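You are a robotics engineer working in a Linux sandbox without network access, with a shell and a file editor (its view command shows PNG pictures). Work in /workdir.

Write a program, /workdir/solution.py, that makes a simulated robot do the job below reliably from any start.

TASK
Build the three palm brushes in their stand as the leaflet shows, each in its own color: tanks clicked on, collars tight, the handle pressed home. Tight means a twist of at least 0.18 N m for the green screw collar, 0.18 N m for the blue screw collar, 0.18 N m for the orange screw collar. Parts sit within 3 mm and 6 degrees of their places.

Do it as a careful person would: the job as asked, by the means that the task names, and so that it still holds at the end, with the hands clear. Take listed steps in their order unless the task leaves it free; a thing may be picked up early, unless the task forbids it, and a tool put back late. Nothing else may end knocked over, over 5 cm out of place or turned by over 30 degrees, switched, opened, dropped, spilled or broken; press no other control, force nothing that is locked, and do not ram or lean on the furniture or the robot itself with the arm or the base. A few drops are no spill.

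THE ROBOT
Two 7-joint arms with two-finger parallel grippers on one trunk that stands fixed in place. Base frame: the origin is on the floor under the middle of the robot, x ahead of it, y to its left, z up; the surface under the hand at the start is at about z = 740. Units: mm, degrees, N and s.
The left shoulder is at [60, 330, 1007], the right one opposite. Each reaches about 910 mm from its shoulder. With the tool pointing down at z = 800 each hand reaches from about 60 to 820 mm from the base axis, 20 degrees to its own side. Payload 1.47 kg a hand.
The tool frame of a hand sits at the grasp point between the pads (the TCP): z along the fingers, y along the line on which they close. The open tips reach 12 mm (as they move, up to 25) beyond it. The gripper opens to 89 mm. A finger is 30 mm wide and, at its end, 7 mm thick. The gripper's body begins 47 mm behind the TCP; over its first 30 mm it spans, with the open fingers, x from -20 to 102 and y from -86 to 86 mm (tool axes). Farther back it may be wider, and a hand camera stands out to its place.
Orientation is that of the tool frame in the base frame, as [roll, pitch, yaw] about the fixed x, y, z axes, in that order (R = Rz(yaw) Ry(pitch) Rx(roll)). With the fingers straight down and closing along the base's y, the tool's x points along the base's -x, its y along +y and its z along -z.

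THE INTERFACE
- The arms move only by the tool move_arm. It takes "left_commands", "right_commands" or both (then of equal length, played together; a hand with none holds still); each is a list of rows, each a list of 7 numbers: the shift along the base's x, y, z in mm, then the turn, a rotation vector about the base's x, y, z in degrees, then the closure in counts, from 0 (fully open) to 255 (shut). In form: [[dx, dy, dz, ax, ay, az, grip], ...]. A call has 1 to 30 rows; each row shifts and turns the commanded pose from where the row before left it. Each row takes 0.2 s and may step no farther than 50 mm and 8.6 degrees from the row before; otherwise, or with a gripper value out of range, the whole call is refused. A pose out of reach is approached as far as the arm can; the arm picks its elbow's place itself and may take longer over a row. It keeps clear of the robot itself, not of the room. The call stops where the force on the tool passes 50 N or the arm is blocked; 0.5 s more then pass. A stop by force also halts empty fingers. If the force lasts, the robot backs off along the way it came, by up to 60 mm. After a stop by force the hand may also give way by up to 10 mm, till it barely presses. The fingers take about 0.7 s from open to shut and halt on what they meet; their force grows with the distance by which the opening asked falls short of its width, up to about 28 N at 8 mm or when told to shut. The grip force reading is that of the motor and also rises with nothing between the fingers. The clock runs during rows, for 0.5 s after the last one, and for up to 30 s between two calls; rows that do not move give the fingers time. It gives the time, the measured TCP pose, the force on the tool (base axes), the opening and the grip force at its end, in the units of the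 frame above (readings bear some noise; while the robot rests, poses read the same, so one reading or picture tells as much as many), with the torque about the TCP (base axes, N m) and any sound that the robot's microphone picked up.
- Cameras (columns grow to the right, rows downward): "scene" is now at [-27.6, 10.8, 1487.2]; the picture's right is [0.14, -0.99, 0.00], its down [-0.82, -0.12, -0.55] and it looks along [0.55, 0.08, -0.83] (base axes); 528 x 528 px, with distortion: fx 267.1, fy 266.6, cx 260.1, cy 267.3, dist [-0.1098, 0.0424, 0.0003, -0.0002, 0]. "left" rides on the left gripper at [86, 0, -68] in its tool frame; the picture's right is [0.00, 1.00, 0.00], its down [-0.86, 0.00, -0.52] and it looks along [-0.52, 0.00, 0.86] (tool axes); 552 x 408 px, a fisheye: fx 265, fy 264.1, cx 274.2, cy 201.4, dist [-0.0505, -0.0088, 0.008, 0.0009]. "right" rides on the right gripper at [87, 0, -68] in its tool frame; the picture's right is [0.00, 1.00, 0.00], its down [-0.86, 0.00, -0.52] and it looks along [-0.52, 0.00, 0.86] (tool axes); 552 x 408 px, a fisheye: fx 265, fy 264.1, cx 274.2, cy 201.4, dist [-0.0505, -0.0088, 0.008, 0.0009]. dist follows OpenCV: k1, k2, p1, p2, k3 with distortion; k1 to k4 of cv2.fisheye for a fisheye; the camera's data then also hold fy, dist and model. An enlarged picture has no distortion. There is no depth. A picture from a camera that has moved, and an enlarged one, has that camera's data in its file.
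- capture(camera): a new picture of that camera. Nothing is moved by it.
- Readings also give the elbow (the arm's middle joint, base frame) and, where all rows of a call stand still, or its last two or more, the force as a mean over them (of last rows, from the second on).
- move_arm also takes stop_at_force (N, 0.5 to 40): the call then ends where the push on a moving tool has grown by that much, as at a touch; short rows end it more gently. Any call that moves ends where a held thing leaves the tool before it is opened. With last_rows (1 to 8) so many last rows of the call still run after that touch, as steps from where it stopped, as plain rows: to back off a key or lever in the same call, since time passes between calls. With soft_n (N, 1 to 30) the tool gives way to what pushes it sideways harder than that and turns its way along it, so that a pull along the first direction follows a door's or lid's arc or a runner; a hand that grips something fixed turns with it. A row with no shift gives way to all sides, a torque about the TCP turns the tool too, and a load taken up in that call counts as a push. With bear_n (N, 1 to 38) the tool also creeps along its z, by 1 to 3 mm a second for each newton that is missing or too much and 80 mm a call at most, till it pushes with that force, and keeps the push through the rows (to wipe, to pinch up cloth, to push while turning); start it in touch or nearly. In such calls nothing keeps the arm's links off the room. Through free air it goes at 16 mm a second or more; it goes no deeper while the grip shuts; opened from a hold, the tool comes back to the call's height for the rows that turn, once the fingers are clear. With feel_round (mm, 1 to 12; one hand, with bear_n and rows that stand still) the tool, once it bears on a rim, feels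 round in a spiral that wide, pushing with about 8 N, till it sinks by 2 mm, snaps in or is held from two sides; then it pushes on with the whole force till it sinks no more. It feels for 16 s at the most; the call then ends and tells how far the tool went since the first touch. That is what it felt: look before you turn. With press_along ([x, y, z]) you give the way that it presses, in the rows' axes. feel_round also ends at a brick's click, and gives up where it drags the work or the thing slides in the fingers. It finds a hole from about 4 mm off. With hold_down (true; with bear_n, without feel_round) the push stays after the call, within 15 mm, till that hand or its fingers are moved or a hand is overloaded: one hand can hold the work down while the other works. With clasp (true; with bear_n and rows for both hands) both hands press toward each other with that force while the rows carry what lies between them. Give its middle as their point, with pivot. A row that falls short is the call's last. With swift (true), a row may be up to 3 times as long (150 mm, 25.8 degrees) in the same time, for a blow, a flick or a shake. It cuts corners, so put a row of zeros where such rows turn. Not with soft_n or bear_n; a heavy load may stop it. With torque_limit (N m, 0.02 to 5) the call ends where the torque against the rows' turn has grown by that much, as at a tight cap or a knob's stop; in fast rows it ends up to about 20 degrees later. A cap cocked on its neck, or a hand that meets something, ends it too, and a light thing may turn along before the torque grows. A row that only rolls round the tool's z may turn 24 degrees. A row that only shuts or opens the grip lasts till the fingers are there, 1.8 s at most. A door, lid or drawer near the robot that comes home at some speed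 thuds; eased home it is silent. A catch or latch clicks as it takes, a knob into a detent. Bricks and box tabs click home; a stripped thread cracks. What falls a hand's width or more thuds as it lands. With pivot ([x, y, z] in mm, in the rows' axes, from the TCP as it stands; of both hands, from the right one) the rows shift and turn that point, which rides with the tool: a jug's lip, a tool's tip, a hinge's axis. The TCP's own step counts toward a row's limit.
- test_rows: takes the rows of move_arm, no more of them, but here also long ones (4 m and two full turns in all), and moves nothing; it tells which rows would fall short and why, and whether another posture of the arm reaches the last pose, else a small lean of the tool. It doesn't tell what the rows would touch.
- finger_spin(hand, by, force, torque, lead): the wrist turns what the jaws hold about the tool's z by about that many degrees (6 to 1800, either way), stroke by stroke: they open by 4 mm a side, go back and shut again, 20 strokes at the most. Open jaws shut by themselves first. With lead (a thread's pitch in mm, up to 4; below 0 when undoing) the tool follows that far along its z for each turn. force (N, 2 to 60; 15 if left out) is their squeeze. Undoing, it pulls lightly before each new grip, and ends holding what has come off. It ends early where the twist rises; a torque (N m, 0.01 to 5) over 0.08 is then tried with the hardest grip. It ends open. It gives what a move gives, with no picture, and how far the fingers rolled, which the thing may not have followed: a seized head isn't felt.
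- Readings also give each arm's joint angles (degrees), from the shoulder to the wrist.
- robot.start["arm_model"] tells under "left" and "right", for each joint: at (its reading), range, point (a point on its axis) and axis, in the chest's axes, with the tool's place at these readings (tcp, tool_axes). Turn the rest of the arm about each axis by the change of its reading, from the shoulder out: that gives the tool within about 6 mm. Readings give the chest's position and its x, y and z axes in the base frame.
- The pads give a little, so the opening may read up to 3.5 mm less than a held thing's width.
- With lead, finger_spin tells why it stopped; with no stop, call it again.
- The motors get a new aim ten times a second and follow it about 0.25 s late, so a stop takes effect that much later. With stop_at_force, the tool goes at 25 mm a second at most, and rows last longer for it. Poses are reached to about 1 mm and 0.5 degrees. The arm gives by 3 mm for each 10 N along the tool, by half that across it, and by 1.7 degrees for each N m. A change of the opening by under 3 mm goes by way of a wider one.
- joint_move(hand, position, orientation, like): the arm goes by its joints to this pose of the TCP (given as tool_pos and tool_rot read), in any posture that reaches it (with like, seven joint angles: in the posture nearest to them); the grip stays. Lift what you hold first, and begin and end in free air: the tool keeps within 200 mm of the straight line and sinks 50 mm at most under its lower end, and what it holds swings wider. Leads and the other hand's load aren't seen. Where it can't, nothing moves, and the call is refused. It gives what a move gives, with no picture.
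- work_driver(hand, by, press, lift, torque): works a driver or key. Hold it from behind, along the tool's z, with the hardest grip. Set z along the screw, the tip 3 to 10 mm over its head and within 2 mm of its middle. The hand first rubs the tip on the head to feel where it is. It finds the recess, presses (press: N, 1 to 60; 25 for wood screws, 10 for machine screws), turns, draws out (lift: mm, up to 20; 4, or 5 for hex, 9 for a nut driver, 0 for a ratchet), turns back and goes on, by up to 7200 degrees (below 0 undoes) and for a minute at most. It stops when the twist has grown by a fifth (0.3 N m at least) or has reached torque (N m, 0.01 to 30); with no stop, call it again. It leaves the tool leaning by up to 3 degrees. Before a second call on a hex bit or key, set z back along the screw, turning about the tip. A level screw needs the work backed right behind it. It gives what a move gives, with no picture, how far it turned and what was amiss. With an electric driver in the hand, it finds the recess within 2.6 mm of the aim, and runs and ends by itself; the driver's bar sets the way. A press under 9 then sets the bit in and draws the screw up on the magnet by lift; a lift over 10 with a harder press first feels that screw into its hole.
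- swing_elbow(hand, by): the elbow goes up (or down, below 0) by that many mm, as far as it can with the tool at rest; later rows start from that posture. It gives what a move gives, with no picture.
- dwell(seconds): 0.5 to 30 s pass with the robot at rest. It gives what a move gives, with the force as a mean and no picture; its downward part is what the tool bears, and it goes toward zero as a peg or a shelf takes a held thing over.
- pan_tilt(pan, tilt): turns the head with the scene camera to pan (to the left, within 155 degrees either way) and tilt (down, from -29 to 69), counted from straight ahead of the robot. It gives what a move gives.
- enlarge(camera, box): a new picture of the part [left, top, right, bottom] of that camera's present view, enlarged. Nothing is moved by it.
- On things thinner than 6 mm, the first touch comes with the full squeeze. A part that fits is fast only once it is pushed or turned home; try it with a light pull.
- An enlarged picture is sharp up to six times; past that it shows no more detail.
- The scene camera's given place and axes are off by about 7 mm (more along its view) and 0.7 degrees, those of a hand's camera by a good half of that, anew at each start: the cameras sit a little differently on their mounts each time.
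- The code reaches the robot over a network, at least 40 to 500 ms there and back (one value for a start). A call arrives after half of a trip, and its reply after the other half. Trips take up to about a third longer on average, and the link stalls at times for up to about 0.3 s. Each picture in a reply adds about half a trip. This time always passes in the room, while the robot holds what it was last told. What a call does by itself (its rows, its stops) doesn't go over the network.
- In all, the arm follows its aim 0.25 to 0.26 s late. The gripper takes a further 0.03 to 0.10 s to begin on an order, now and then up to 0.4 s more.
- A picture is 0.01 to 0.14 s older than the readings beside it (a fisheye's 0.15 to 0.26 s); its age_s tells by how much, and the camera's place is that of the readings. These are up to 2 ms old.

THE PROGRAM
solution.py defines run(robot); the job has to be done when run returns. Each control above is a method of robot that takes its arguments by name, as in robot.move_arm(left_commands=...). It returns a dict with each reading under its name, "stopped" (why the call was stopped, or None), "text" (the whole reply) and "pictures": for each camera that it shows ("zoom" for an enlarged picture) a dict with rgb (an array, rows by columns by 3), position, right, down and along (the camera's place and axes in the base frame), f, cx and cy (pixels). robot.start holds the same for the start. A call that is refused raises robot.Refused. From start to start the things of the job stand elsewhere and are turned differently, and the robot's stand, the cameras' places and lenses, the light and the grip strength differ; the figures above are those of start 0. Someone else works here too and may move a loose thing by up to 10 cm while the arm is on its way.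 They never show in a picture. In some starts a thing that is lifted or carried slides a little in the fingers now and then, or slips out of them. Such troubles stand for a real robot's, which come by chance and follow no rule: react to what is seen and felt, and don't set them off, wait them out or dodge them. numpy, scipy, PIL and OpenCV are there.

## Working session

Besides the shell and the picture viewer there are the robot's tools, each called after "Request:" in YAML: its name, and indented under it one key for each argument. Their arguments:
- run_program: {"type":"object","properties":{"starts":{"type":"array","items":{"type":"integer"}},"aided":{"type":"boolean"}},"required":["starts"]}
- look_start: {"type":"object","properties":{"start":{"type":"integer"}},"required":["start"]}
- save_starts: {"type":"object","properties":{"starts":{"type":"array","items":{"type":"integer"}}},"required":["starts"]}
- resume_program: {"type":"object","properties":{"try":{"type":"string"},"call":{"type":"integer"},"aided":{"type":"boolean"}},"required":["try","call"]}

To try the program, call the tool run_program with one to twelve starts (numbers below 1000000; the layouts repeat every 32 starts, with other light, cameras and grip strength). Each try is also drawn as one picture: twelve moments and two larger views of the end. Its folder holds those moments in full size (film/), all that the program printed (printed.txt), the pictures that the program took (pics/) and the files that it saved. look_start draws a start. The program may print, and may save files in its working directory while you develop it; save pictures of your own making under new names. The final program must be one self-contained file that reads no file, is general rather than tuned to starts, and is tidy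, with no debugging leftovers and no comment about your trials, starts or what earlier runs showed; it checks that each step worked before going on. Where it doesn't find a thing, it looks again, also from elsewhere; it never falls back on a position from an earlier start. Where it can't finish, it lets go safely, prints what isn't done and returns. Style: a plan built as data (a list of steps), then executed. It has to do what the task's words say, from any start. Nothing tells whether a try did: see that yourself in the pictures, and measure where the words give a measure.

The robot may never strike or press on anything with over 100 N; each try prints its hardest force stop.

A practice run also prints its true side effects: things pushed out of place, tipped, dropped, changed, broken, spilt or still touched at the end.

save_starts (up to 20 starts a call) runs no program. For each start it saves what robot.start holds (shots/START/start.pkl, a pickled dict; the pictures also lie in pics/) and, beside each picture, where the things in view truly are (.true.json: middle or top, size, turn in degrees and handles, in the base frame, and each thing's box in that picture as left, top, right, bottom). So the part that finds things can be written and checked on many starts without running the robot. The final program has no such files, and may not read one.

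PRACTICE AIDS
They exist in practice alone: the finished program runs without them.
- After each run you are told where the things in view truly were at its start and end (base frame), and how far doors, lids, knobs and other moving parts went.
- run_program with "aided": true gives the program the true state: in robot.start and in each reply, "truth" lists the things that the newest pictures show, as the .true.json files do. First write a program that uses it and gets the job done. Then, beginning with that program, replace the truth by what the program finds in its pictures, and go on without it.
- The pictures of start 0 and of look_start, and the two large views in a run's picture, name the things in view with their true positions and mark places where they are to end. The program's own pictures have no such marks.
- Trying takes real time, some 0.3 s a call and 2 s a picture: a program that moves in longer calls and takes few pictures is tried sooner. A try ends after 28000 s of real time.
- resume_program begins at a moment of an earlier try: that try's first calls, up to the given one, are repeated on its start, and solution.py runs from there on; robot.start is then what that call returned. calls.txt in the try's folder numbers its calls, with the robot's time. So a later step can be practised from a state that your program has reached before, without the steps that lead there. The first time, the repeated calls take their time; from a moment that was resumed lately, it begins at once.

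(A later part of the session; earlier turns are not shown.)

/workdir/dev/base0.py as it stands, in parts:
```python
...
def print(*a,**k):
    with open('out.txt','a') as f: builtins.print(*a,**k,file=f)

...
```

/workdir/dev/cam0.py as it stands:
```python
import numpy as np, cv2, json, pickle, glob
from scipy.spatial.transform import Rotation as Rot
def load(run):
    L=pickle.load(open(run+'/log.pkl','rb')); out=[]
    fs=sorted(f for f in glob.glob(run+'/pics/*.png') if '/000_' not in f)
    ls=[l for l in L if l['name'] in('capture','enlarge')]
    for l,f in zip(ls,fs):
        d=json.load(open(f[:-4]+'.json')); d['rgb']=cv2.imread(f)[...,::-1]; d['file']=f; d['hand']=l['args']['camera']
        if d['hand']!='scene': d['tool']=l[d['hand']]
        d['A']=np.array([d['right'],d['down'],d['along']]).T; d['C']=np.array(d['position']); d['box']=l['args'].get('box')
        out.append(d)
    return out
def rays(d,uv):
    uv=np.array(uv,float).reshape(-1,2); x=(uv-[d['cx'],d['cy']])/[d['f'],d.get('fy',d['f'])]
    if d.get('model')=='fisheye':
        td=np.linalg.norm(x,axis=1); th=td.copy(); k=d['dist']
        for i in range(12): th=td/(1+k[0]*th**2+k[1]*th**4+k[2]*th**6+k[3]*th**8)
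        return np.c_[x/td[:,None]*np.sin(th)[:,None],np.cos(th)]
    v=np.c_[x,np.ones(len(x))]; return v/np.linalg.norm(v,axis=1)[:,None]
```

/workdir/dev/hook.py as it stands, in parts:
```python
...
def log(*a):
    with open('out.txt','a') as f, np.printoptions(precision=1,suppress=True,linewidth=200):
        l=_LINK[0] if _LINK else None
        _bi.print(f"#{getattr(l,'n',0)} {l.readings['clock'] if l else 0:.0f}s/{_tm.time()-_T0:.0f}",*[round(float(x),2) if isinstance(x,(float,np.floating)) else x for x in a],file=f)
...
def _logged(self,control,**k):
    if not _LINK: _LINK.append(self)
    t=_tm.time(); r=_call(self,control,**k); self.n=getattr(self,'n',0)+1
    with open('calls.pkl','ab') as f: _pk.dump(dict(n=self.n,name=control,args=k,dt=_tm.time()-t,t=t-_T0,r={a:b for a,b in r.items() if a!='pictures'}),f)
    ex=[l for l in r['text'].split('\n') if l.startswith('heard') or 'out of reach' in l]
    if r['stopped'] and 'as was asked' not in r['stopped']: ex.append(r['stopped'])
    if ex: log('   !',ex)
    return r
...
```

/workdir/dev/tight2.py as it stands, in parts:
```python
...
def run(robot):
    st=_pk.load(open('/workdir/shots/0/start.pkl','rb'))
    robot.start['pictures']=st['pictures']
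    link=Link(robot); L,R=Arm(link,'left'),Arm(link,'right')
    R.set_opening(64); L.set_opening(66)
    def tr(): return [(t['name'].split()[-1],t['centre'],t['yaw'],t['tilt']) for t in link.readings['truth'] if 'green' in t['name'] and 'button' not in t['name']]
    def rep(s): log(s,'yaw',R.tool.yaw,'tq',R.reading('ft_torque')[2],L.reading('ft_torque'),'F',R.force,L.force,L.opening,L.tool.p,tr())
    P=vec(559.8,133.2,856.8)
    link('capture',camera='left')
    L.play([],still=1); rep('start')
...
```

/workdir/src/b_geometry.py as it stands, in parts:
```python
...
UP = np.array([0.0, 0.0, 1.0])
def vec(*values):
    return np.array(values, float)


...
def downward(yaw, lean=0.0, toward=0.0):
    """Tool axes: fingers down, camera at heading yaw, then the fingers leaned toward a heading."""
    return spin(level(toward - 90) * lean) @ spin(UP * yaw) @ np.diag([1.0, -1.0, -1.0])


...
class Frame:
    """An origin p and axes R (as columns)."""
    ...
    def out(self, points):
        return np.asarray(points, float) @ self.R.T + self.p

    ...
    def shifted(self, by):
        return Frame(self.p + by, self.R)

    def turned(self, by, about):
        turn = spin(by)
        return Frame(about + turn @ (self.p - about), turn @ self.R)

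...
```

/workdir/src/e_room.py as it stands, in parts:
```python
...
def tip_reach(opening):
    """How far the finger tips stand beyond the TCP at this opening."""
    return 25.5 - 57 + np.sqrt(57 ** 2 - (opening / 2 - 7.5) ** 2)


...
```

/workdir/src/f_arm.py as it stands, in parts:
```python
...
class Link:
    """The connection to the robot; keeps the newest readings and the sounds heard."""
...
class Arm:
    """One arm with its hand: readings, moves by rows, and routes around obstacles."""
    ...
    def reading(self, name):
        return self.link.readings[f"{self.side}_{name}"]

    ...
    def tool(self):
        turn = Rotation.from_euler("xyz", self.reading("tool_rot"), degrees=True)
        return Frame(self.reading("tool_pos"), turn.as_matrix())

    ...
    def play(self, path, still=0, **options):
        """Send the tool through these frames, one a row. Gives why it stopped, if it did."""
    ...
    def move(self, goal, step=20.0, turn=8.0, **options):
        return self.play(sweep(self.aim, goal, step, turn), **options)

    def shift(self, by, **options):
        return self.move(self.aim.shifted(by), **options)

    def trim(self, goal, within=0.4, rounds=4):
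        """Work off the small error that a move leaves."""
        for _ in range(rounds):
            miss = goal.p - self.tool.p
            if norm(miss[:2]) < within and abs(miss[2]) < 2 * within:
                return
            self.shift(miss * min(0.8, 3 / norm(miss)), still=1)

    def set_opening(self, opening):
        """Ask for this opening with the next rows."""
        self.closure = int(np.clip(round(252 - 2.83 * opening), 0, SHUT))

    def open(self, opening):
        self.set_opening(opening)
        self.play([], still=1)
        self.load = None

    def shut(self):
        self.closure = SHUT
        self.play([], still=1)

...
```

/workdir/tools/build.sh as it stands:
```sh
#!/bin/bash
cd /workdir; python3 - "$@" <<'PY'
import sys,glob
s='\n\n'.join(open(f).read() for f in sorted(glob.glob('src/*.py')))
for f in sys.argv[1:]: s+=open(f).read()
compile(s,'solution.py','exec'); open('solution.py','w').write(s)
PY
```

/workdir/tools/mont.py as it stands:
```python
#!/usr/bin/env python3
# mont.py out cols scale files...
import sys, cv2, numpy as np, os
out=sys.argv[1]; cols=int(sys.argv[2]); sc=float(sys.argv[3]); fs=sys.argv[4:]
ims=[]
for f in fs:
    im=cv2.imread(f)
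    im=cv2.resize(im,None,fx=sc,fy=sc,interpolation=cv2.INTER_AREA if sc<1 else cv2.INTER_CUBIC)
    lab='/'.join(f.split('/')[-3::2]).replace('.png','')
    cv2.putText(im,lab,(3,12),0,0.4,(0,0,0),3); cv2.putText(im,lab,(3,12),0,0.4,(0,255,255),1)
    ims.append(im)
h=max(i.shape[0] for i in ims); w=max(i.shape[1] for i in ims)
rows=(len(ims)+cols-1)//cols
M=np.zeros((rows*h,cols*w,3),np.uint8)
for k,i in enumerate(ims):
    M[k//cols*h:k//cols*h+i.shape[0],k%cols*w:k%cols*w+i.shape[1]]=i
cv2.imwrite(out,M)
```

```bash
cd /workdir && python3 - <<'E'
import re
for l in open('runs/017_start0/out.txt'):
    l=l.replace('.0,',',').replace('.0]',']').replace('.0)',')').replace("'",'')
    if ' turn ' in l:
        m=re.search(r'(#\d+).*yaw (\S+) tq (\S+) \[.*?, .*?, (.*?)\]',l); z=re.findall(r'\((tank|collar), \[\d+, \d+, (\d+)\], (\S+),',l)
        print(*m.groups(),*[a[1]+'/'+a[2] for a in z])
    else: print(l.strip()[:330])
E
```

```text
#2 414s/13 start yaw 30.0 tq -0.01 [-0.07, -0.13, 0.01] F [ 1.7 -2.1  0.7] [-2.2  1.7 -1.1] 66.4 [548.5 135.6 815. ] [(head, [559, 132, 780], 169, 0), (tank, [559, 132, 816], 54, 0), (collar, [559, 132, 838], 79, 0)]
#3 415s/16 w56 yaw 29.9 tq -0.01 [-0.1, -0.25, 0.02] F [ 3.  -3.3 -0.1] [-1.6  3.9  0.2] 56.9 [548.8 136.4 814.9] [(head, [560, 131, 780], 169, 0), (tank, [560, 130, 816], 53, 0), (collar, [560, 130, 839], 79, 0)]
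#4 417s/19 w52 yaw 30.0 tq 0.0 [-0.13, -0.2, 0] F [ 2.3 -2.2  0.9] [-2.7  2.9  0.4] 52.7 [548.2 135.  814.4] [(head, [559, 132, 781], 169, 2), (tank, [560, 131, 817], 53, 2), (collar, [561, 131, 839], 79, 2)]
#5 418s/22 w48 yaw 30.1 tq 0.03 [-0.23, -0.09, -0.04] F [ 1.3 -2.4  1.8] [-1.3  0.  -2.6] 50.5 [548.  134.1 814.9] [(head, [559, 132, 781], 169, 3), (tank, [561, 131, 817], 54, 3), (collar, [561, 131, 840], 79, 3)]
#6 419s/26 w44 yaw 30.0 tq 0.01 [-0.26, -0.17, -0.07] F [ 3.3 -1.6  1.2] [-0.6 -2.  -2.1] 49.2 [548.1 133.9 814.9] [(head, [559, 132, 781], 169, 3), (tank, [561, 132, 817], 54, 3), (collar, [562, 131, 840], 79, 3)]
#7 422s/32 w40 yaw 30.0 tq -0.03 [-0.25, -0.15, 0] F [ 1.6 -1.1  1.5] [-1.9 -2.8 -1.2] 48.1 [548.3 133.4 814.9] [(head, [559, 132, 781], 170, 3), (tank, [561, 132, 817], 54, 3), (collar, [562, 132, 840], 79, 3)]
#9 424s/39 shut yaw 30.1 tq 0.02 [-0.28, -0.14, -0.1] F [ 2.3 -1.3  0.8] [-2.3 -1.3  0.3] 47.6 [548.3 133.4 814.9] [(head, [559, 133, 781], 170, 3), (tank, [561, 132, 817], 54, 3), (collar, [562, 132, 840], 80, 3)]
#10 425s/42 down yaw 30.1 tq 0.02 [-0.24, -0.12, -0.06] F [ 2.2 -1.8  1.4] [-3.2 -1.6 -0.1] 47.6 [548.3 133.4 814.8] [(head, [559, 133, 781], 170, 3), (tank, [561, 132, 817], 54, 3), (collar, [562, 132, 840], 80, 3)]
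#11 426s/46 down yaw 30.1 tq 0.0 [-0.25, -0.24, -0.06] F [ 2.6 -1.1  1.2] [-1.6 -1.8  2.5] 47.6 [548.  133.4 814.6] [(head, [559, 133, 781], 170, 3), (tank, [561, 132, 817], 54, 3), (collar, [562, 132, 839], 80, 3)]
#12 427s/50 down yaw 30.0 tq 0.01 [-0.19, -0.24, -0.03] F [ 3.2 -1.1  1.1] [-3.7 -1.7  3.5] 47.6 [548.1 133.5 814.5] [(head, [559, 133, 781], 170, 3), (tank, [561, 132, 817], 54, 3), (collar, [562, 132, 839], 80, 3)]
#13 428s/53 back yaw 30.0 tq -0.01 [-0.29, -0.27, -0.11] F [ 3.2 -2.1  1.6] [-0.1 -2.7  0.1] 47.6 [548.  133.5 814.7] [(head, [559, 133, 781], 170, 3), (tank, [561, 132, 817], 54, 3), (collar, [562, 132, 839], 80, 3)]
#15 431s/59    ! [heard: pop]
#16 432s/63 reshut yaw 30.1 tq 0.04 [-0.18, -0.17, -0.01] F [2.4 0.4 4.2] [-2.5 -1.5  0.2] 47.0 [547.8 134.1 814.9] [(head, [559, 133, 780], 167, 0), (tank, [560, 133, 817], 52, 2), (collar, [561, 132, 839], 77, 2)]
#19 436s/73 reshut yaw 30.1 tq 0.03 [-0.11, -0.12, -0.03] F [2.  0.3 3.2] [-1.6 -1.2  0.1] 47.5 [547.9 134.2 814.5] [(head, [559, 133, 780], 166, 1), (tank, [561, 133, 819], 50, 3), (collar, [562, 133, 841], 76, 3)]
#20 437s/77 down yaw 30.1 tq 0.04 [-0.17, -0.1, -0.01] F [ 1.6 -0.4  4. ] [-2.1 -0.4 -0.1] 47.5 [547.6 134.  814.1] [(head, [559, 133, 780], 166, 0), (tank, [560, 133, 818], 50, 3), (collar, [561, 132, 841], 76, 3)]
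#21 438s/81 down yaw 30.1 tq 0.02 [-0.14, -0.1, 0.01] F [ 1.9 -0.3  3. ] [-0.8  0.5 -0.8] 47.5 [547.8 134.  813.7] [(head, [559, 133, 780], 166, 0), (tank, [560, 133, 818], 50, 3), (collar, [561, 132, 840], 76, 3)]
#24 442s/93 top yaw 34.8 tq 0.03 [-0.14, -0.11, -0.05] F [ 0.6 -2.1  1.7] [-2.   1.   1.9] 47.5 [547.5 134.3 813.7] [(head, [559, 133, 780], 166, 0), (tank, [560, 133, 818], 50, 3), (collar, [561, 133, 840], 76, 3)]
#25 34.8 0.04 -0.06 818/50 840/76
#26 34.3 0.19 -0.16 818/50 840/76
#27 34.1 0.22 -0.2 818/50 840/75
#28 33.4 0.2 -0.21 818/50 840/75
#29 32.8 0.18 -0.17 818/50 840/75
#30 32.6 0.2 -0.18 818/50 840/75
#31 31.9 0.26 -0.24 818/50 840/74
#32 32.4 -0.01 0.04 818/50 840/75
#33 32.9 -0.15 0.19 818/51 840/75
#34 34.0 -0.16 0.24 818/51 840/76
#35 35.0 -0.15 0.23 818/51 840/78
#36 36.2 -0.12 0.19 818/51 840/79
#37 37.3 -0.12 0.13 818/51 840/80
#38 38.0 -0.12 0.15 818/51 840/81
#39 39.5 -0.04 0.07 818/51 840/82
#40 40.2 -0.11 0.14 818/51 840/83
#41 41.0 -0.18 0.21 818/51 840/84
#42 42.1 -0.19 0.17 818/51 840/85
#43 43.0 -0.29 0.27 818/51 841/86
#44 42.1 -0.08 0.09 818/50 840/85
#45 40.3 0.05 -0.04 818/51 841/83
#46 38.9 0.09 -0.01 818/50 840/82
#47 37.7 0.12 -0.09 818/50 840/81
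#48 36.3 0.13 -0.07 818/50 840/79
#49 34.8 0.15 -0.12 818/50 840/78
#50 33.2 0.21 -0.18 818/50 840/76
#51 32.1 0.22 -0.2 818/50 840/75
#52 30.8 0.3 -0.26 818/50 840/74
#53 29.3 0.35 -0.35 818/50 840/72
#54 27.8 0.44 -0.47 818/50 840/71
#55 28.2 0.1 -0.11 818/50 840/72
#56 28.7 -0.04 0.13 818/51 840/72
#57 29.4 -0.31 0.32 818/51 840/73
#58 30.4 -0.32 0.33 818/51 840/74
#59 31.4 -0.17 0.23 818/51 840/75
#60 32.5 -0.24 0.32 818/51 840/76
#61 33.6 -0.23 0.26 818/51 840/77
#62 34.8 -0.16 0.24 818/51 840/78
#63 35.5 -0.15 0.17 818/51 840/79
#64 36.8 -0.13 0.16 818/51 840/80
#65 37.8 -0.06 0.14 818/51 840/81
#66 38.6 -0.07 0.07 818/51 840/82
#67 37.2 0.12 -0.09 818/50 840/80
#68 35.3 0.15 -0.08 818/50 840/79
#69 33.4 0.22 -0.23 818/50 840/77
#70 31.7 0.23 -0.22 818/50 840/75
#71 29.7 0.27 -0.29 818/50 840/73
#72 27.6 0.36 -0.34 818/50 840/71
#73 25.8 0.52 -0.46 818/50 840/70
#74 24.1 0.53 -0.47 818/49 840/69
#75 22.6 0.73 -0.73 818/49 840/68
#76 20.8 0.96 -0.86 818/48 840/67
#77 21.2 0.2 -0.16 818/48 840/67
#78 22.0 0.17 -0.08 818/49 840/68
#79 23.0 -0.24 0.31 818/50 840/69
#80 24.3 -0.43 0.48 818/50 840/70
#81 25.5 -0.37 0.4 818/50 840/71
#82 27.3 -0.31 0.37 818/50 840/73
#83 29.0 -0.26 0.26 818/50 840/75
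#84 30.6 -0.2 0.26 818/50 840/76
#85 32.3 -0.14 0.15 818/50 840/78
#86 33.5 -0.09 0.1 818/50 840/79
#87 35.4 -0.1 0.09 818/50 840/81
#88 36.8 -0.06 0.1 818/50 840/83
#89 38.3 -0.03 0.02 818/50 840/84
#90 39.8 -0.24 0.34 818/50 840/86
```

```bash
cd /workdir && cat > dev/tight3.py <<'E'
CAMERA_AXES=np.array([[0,1,0],[-.856,0,-.517],[-.517,0,.856]]).T
def run(robot):
    st=_pk.load(open('/workdir/shots/0/start.pkl','rb'))
    robot.start['pictures']=st['pictures']
    link=Link(robot); L,R=Arm(link,'left'),Arm(link,'right')
    R.set_opening(64); L.set_opening(66)
    def tr(): return [(*map(int,t['centre']),int(t['yaw']),int(t['tilt'])) for t in link.readings['truth'] if 'green' in t['name'] and 'button' not in t['name']]
    def rep(s): log(s,'R',R.reading('ft_torque')[2],R.force,'L',L.reading('ft_torque'),L.force,L.opening,L.tool.out([0,0,14]),tr())
    P=vec(558.5,132,856.8)
    link('capture',camera='left')
    Rh=downward(0,78,0)
    def hold(z): return Frame(vec(P[0],P[1],z)-14*Rh[:,2],Rh)
    L.shift(-60*L.aim.axis); R.shift(UP*130,step=40); L.move(hold(810).shifted(-60*Rh[:,2])); L.move(hold(810),step=10,still=2); rep('start')
    for z in (810,809,808,807,806,805,811,812,813):
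        L.move(hold(z+4),still=1); L.move(hold(z),still=2); L.trim(hold(z))
        L.set_opening(56); L.play([],still=1)
        L.set_opening(45); L.play([],still=3); rep(f'z{z} soft')
        if L.opening<49: L.shut(); L.play([],still=1); rep('   shut')
        L.open(62)
    L.move(hold(809),still=2); L.trim(hold(809)); L.set_opening(45); L.play([],still=3); L.shut()
    Rt=downward(0,13,180); top=Frame(vec(P[0],P[1],834)-Rt[:,2]*tip_reach(51),Rt).turned(UP*12,P)
    R.move(top.shifted(-100*top.axis)); R.move(top,still=2); R.trim(top); rep('top'); R.shut(); rep('top shut')
    for i in range(12):
        R.play([R.aim.turned(-UP*2,P)],still=1); rep('turn')
        if R.reading('ft_torque')[2]>.42: break
    R.open(62); rep('open'); R.move(top.turned(-UP*30,P),still=2); rep('swung -18');  R.move(top.turned(-UP*12,P),still=2); L.open(62); rep('open')
E
tools/build.sh dev/hook.py dev/tight3.py
```

```text
(no output)
```

Request:
resume_program:
  try: "runs/016_start0"
  call: 234
  aided: true

```text
start 0: the program ran to its end; ended at 537 s after 118 calls; force stops 0; side effects: none; picture: runs/018_start0/film.png
truly, at the start (base frame, mm): green brush head middle [538.0, 224.0, 770.0], turned 96.0 degrees; soap valve middle [378.0, 51.0, 763.0], turned -29.0 degrees; soap plunger middle [434.0, -307.0, 772.0], turned 177.0 degrees; green push button middle [396.0, -193.0, 761.0], turned 85.0 degrees; blue brush head middle [603.0, 371.0, 770.0], turned 65.0 degrees; soap valve middle [664.0, 25.0, 763.0], turned 57.0 degrees; soap plunger middle [437.0, -243.0, 772.0], turned 21.0 degrees; blue push button middle [567.0, -236.0, 761.0], turned 171.0 degrees; orange brush head middle [428.0, 190.0, 770.0], turned 26.0 degrees; soap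 valve middle [417.0, -147.0, 763.0], turned -32.0 degrees; soap plunger middle [432.0, 3.0, 772.0], turned -56.0 degrees; orange push button middle [618.0, -347.0, 757.0], turned 52.0 degrees; green soap tank middle [387.0, 423.0, 776.0], turned 48.0 degrees; green screw collar middle [679.0, -128.0, 759.0], turned -55.0 degrees; blue soap tank middle [444.0, 498.0, 764.0], turned 130.0 degrees; blue screw collar middle [520.0, -150.0, 760.0], turned -90.0 degrees
truly, at the end (base frame, mm): green brush head middle [559.0, 132.0, 780.0], turned 168.0 degrees; soap plunger middle [434.0, -307.0, 772.0], turned 177.0 degrees; green push button middle [559.0, 132.0, 849.0], turned 137.0 degrees; blue brush head middle [603.0, 371.0, 770.0], turned 65.0 degrees; soap valve middle [664.0, 25.0, 763.0], turned 57.0 degrees; blue push button middle [567.0, -236.0, 761.0], turned 171.0 degrees; soap plunger middle [432.0, 3.0, 772.0], turned -56.0 degrees; orange push button middle [618.0, -348.0, 757.0], turned 53.0 degrees; green soap tank middle [559.0, 132.0, 816.0], turned 53.0 degrees; green screw collar middle [559.0, 132.0, 838.0], turned 78.0 degrees; blue soap tank middle [444.0, 498.0, 764.0], turned 130.0 degrees; blue screw collar middle [520.0, -150.0, 760.0], turned -90.0 degrees; orange soap tank middle [523.0, 314.0, 776.0], turned 136.0 degrees; orange screw collar middle [703.0, -206.0, 748.0], turned 173.0 degrees; brush stand middle [570.0, 45.0, 764.0], turned -90.0 degrees; brush parts board middle [520.0, 45.0, 758.0], turned -90.0 degrees
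```

```bash
cd /workdir && cut -d' ' -f3- runs/018_start0/out.txt
```

```text
start R -0.03 [0.  0.2 0.4] L [0.04, 0.02, -0.01] [-0.4  0.2 -0.2] 66.1 [558.5 131.3 809. ] [(559, 132, 780, 169, 0), (559, 132, 816, 54, 0), (559, 132, 838, 79, 0)]
z810 soft R 0.02 [ 0.3 -0.1 -0.6] L [0.01, -0.01, 0.0] [-0.7  0.   0.3] 46.8 [558.4 132.1 809.9] [(559, 132, 780, 169, 0), (559, 132, 816, 53, 0), (559, 132, 838, 79, 0)]
   shut R 0.01 [-0.9 -0.3 -0.4] L [0.01, -0.01, 0.0] [ 0.  -0.6  0.5] 46.8 [558.3 132.1 809.9] [(559, 132, 780, 169, 0), (559, 132, 816, 53, 0), (559, 132, 838, 79, 0)]
z809 soft R 0.0 [0.  0.4 0.1] L [-0.06, 0.02, 0.01] [ 0.4  0.6 -0.1] 46.6 [558.4 132.  809.5] [(559, 132, 780, 169, 0), (559, 132, 816, 53, 0), (559, 132, 838, 79, 0)]
   shut R -0.02 [-0.2  0.2  0. ] L [-0.02, -0.04, -0.03] [ 0.   1.1 -1.1] 46.6 [558.4 132.  809.5] [(559, 132, 780, 169, 0), (559, 132, 816, 53, 0), (559, 132, 838, 79, 0)]
z808 soft R 0.01 [0.7 0.3 0.5] L [-0.01, 0.0, -0.03] [-0.3  0.9  3.5] 46.9 [558.4 131.7 808.6] [(559, 132, 780, 169, 0), (559, 132, 816, 53, 0), (559, 132, 838, 79, 0)]
   shut R 0.0 [-0.2 -0.4 -0.6] L [-0.01, -0.01, 0.01] [ 1.  -0.3  0. ] 46.9 [558.3 131.7 808.7] [(559, 132, 780, 169, 0), (559, 132, 816, 53, 0), (559, 132, 838, 79, 0)]
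z807 soft R -0.01 [0.6 0.2 0.3] L [0.05, -0.05, -0.03] [ 0.5 -0.6  3.6] 46.8 [558.9 132.1 808.5] [(559, 132, 780, 169, 0), (559, 132, 816, 53, 0), (559, 132, 838, 78, 0)]
   shut R -0.03 [ 0.4  0.7 -0.4] L [0.11, 0.0, 0.01] [-0.7  0.2  5. ] 46.8 [558.9 132.  808.5] [(560, 132, 780, 169, 0), (559, 132, 816, 53, 0), (559, 132, 838, 78, 0)]
z806 soft R 0.01 [-0.5 -0.6 -0.3] L [0.01, -0.01, 0.01] [-0.3  0.7  0.2] 54.1 [558.1 132.1 806.1] [(560, 132, 780, 169, 0), (560, 132, 816, 53, 0), (560, 132, 838, 79, 0)]
z805 soft R 0.02 [0.8 0.7 0. ] L [-0.02, 0.01, 0.01] [0.3 0.2 0.4] 54.0 [559.1 132.2 805.6] [(560, 132, 780, 169, 0), (560, 132, 816, 53, 0), (560, 132, 838, 79, 0)]
z811 soft R 0.0 [-0.3 -0.1 -0.4] L [0.0, -0.01, 0.0] [ 0.6 -0.2  0.1] 46.7 [558.4 131.5 811.1] [(560, 131, 780, 168, 0), (560, 131, 816, 53, 0), (560, 131, 838, 78, 0)]
   shut R -0.02 [ 0.7  0.7 -0.3] L [-0.02, -0.01, 0.0] [-0.4 -0.1 -0.5] 46.7 [558.4 131.5 811.1] [(560, 131, 780, 168, 0), (560, 131, 816, 53, 0), (560, 131, 838, 78, 0)]
z812 soft R 0.0 [ 0.5  0.4 -0.1] L [0.01, 0.02, 0.04] [-0.2 -0.1 -0.3] 46.9 [558.1 131.9 811.4] [(560, 132, 780, 169, 0), (560, 132, 816, 53, 0), (560, 132, 838, 78, 0)]
   shut R 0.01 [-0.1  0.2 -0.9] L [0.01, 0.04, 0.01] [-0.3  0.8  0.1] 46.9 [558.  131.8 811.4] [(560, 132, 780, 169, 0), (560, 132, 816, 53, 0), (560, 132, 838, 78, 0)]
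z813 soft R 0.02 [-0.6 -0.3  0.6] L [-0.01, -0.01, 0.01] [0.4 1.  0.5] 46.8 [558.  130.8 813.1] [(560, 131, 780, 168, 0), (560, 131, 816, 53, 0), (560, 131, 838, 78, 0)]
   shut R -0.01 [-0.6  1.   0.4] L [0.05, 0.02, 0.02] [ 0.   0.2 -0.7] 46.8 [558.  130.8 813.2] [(560, 131, 780, 168, 0), (560, 131, 816, 53, 0), (560, 131, 838, 78, 0)]
   ! ['right hand out of reach, approached as far as the arm can: row 1 (row 1: the arm is stretched; short by 4.0 mm and 2.0 degrees)']
   ! ['right hand out of reach, approached as far as the arm can: row 3 (row 3: the arm is stretched; short by 10.0 mm and 2.0 degrees)']
top R 0.0 [ 0.3 -0.4  0. ] L [-0.01, -0.01, -0.03] [ 0.6 -0.5 -0.1] 46.8 [558.8 132.6 809.2] [(559, 132, 780, 168, 1), (560, 133, 816, 53, 1), (560, 133, 839, 78, 1)]
top shut R 0.02 [-0.1 -0.1 -0.1] L [0.01, -0.02, -0.02] [0.1 1.1 0. ] 46.8 [558.8 132.6 809.2] [(559, 132, 780, 168, 1), (560, 133, 816, 53, 1), (560, 133, 839, 78, 1)]
turn R 0.0 [-0.1  0.   0. ] L [0.03, 0.01, 0.02] [-0.6 -0.5  0.1] 46.8 [558.8 132.6 809.2] [(559, 132, 780, 168, 1), (560, 133, 816, 53, 1), (560, 133, 839, 78, 1)]
turn R -0.04 [ 0.5 -0.3  0.2] L [0.01, 0.0, 0.02] [ 0.1 -0.6 -0.3] 46.8 [558.8 132.6 809.2] [(559, 132, 780, 168, 1), (560, 133, 816, 53, 1), (560, 133, 839, 78, 1)]
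turn R 0.02 [-0.2 -0.3 -0.9] L [0.05, 0.01, 0.01] [-0.5 -0.7 -0.8] 46.8 [558.8 132.6 809.2] [(559, 132, 780, 168, 1), (560, 133, 816, 53, 1), (560, 133, 839, 78, 1)]
turn R 0.01 [0.5 0.8 1. ] L [0.01, -0.02, -0.03] [-0.4  0.   0.1] 46.8 [558.8 132.6 809.2] [(559, 132, 780, 168, 1), (560, 133, 816, 53, 1), (560, 133, 839, 78, 1)]
turn R 0.01 [ 0.1 -0.4 -0.4] L [-0.01, -0.03, 0.01] [-0.6 -0.2 -0.7] 46.8 [558.8 132.6 809.2] [(559, 132, 780, 168, 1), (560, 133, 816, 53, 1), (560, 133, 839, 78, 1)]
turn R -0.02 [ 0.  -0.1 -0.6] L [-0.01, -0.02, -0.02] [ 0.7 -0.1  0.1] 46.8 [558.8 132.6 809.2] [(559, 132, 780, 168, 1), (560, 133, 816, 53, 1), (560, 133, 839, 78, 1)]
turn R -0.04 [-0.2 -0.1  0.6] L [0.01, -0.03, -0.01] [0.1 0.2 0.7] 46.8 [558.8 132.6 809.2] [(559, 132, 780, 168, 1), (560, 133, 816, 53, 1), (560, 133, 839, 78, 1)]
turn R 0.01 [0.8 0.3 0.4] L [-0.01, 0.01, 0.0] [-0.3  0.5 -0.5] 46.8 [558.8 132.6 809.2] [(559, 132, 780, 168, 1), (560, 133, 816, 53, 1), (560, 133, 839, 78, 1)]
turn R -0.01 [ 0.6 -0.1 -0.1] L [-0.04, 0.01, -0.01] [-0.1 -0.4 -1. ] 46.8 [558.8 132.6 809.2] [(559, 132, 780, 168, 1), (560, 133, 816, 53, 1), (560, 133, 839, 78, 1)]
turn R 0.02 [ 0.8 -1.6 -0.6] L [0.01, 0.04, -0.04] [ 0.1 -0.2 -0.8] 46.8 [558.8 132.6 809.2] [(559, 132, 780, 168, 1), (560, 133, 816, 53, 1), (560, 133, 839, 78, 1)]
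turn R -0.03 [ 0.6  0.  -0.1] L [0.01, 0.02, -0.01] [-0.8 -0.1  0.2] 46.8 [558.8 132.6 809.2] [(559, 132, 780, 168, 1), (560, 133, 816, 53, 1), (560, 133, 839, 78, 1)]
turn R -0.02 [ 0.7 -0.7 -0.4] L [-0.01, 0.04, 0.0] [-0.3  0.1  0.2] 46.8 [558.8 132.6 809.2] [(559, 132, 780, 168, 1), (560, 133, 816, 53, 1), (560, 133, 839, 78, 1)]
open R -0.01 [-0.4  0.9  0.1] L [-0.01, -0.02, 0.0] [-0.7  0.  -0.5] 46.8 [558.8 132.6 809.2] [(559, 132, 780, 168, 1), (560, 133, 816, 53, 1), (560, 133, 839, 78, 1)]
swung -18 R 0.02 [ 0.6 -0.4  0.3] L [0.01, -0.03, -0.02] [ 0.  -0.3  0.8] 46.8 [558.8 132.6 809.2] [(559, 132, 780, 168, 1), (560, 133, 816, 53, 1), (560, 133, 839, 78, 1)]
   ! ['right hand out of reach, approached as far as the arm can: row 2 (row 2: the arm is stretched; short by 2.0 mm and 3.0 degrees)']
open R -0.04 [-1.   0.   0.2] L [-0.01, 0.0, 0.03] [-0.9  0.5 -0.3] 61.5 [558.9 132.6 809.2] [(559, 132, 780, 168, 0), (559, 132, 816, 53, 0), (559, 132, 838, 78, 0)]
```

```bash
cd /workdir
ls runs/014_start0/pics; cat dev/prof0.py | head -30; python3 tools/mont.py tmp/m.png 3 1 runs/014_start0/pics/*zoom*.png
```

```text
000_left.json
000_left.png
000_right.json
000_right.png
000_scene.json
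000_scene.png
008_zoom.json
008_zoom.png
010_zoom.json
010_zoom.png
011_zoom.json
011_zoom.png
013_zoom.json
013_zoom.png
016_zoom.json
016_zoom.png
023_zoom.json
023_zoom.png
025_zoom.json
025_zoom.png
028_zoom.json
028_zoom.png
030_zoom.json
030_zoom.png
033_zoom.json
033_zoom.png
035_zoom.json
035_zoom.png
import sys; sys.path.insert(0,'dev')
from cam0 import *
from scipy.ndimage import map_coordinates, gaussian_filter, maximum_filter
from scipy.optimize import minimize
np.set_printoptions(precision=2,suppress=True,linewidth=170)
def fix(d):
    x=np.load('tmp/cal_%s0.npy'%d['hand']); d['C']=d['C']+d['A']@x[:3]; d['A']=d['A']@Rot.from_rotvec(x[3:6],degrees=True).as_matrix(); return d
def proj(d,P):
    c=(P-d['C'])@d['A']; return c[...,:2]/c[...,2:]*d['f']+[d['cx'],d['cy']]
V={v['file'][5:8]+v['file'][-12:-9]:fix(v) for r in('runs/005_start0','runs/006_start0') for v in load(r)}
def grads(d):
    im=d['rgb'].astype(np.float32)
    return [gaussian_filter(im,(.8,.8,0),order=o) for o in((0,1,0),(1,0,0))]
ph=np.linspace(0,2*np.pi,120,endpoint=False)
def score(d,G,xy,r,z):
    r=np.asarray(r,float)[...,None]; z=np.asarray(z,float)[...,None]
    P=np.stack([xy[0]+r*np.cos(ph),xy[1]+r*np.sin(ph),z+0*ph],-1); u=proj(d,P)
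    t=np.roll(u,-1,-2)-np.roll(u,1,-2); t/=np.linalg.norm(t,axis=-1)[...,None]
    sh=u.shape[:-1]; u=u.reshape(-1,120,2).astype(np.float32)
    g=[np.concatenate([cv2.remap(g,u[i:i+30000],None,1) for i in range(0,len(u),30000)]).reshape(*sh,3) for g in G]
    e=np.linalg.norm(g[0]*t[...,1:]-g[1]*t[...,:1],axis=-1)-2*np.linalg.norm(g[0]*t[...,:1]+g[1]*t[...,1:],axis=-1)
    return np.log1p(np.maximum(e,0)/2).mean(-1)
if __name__=='__main__':
  for name,key,xy,R,H,z0 in [('head','006040',(538,224),27,36,752),('tank','006044',(387,423),23,48,752),('valve','005034',(417,-147),7,22,752),('button','005037',(396,-193),18,18,752),('plunger','005040',(437,-243),9,40,752),('collar','005044',(520,-150),25,16,752),('seat','005028',(558,45),32,12,762),('socket','005030',(606,2),9,14,762)]:
    d=V[key]; G=grads(d)
    best=None
    r,z=np.meshgrid(np.arange(2,R+1.5,.25),np.arange(-2,H+4,.4))
    for dy in np.arange(-1.2,1.3,.2) if name!='socket' else np.arange(-3,3,.2):
        s=np.sort(score(d,G,(xy[0],xy[1]+dy),r,z+z0).ravel())[-10:].sum()
        if best is None or s>best[0]: best=(s,dy)
```

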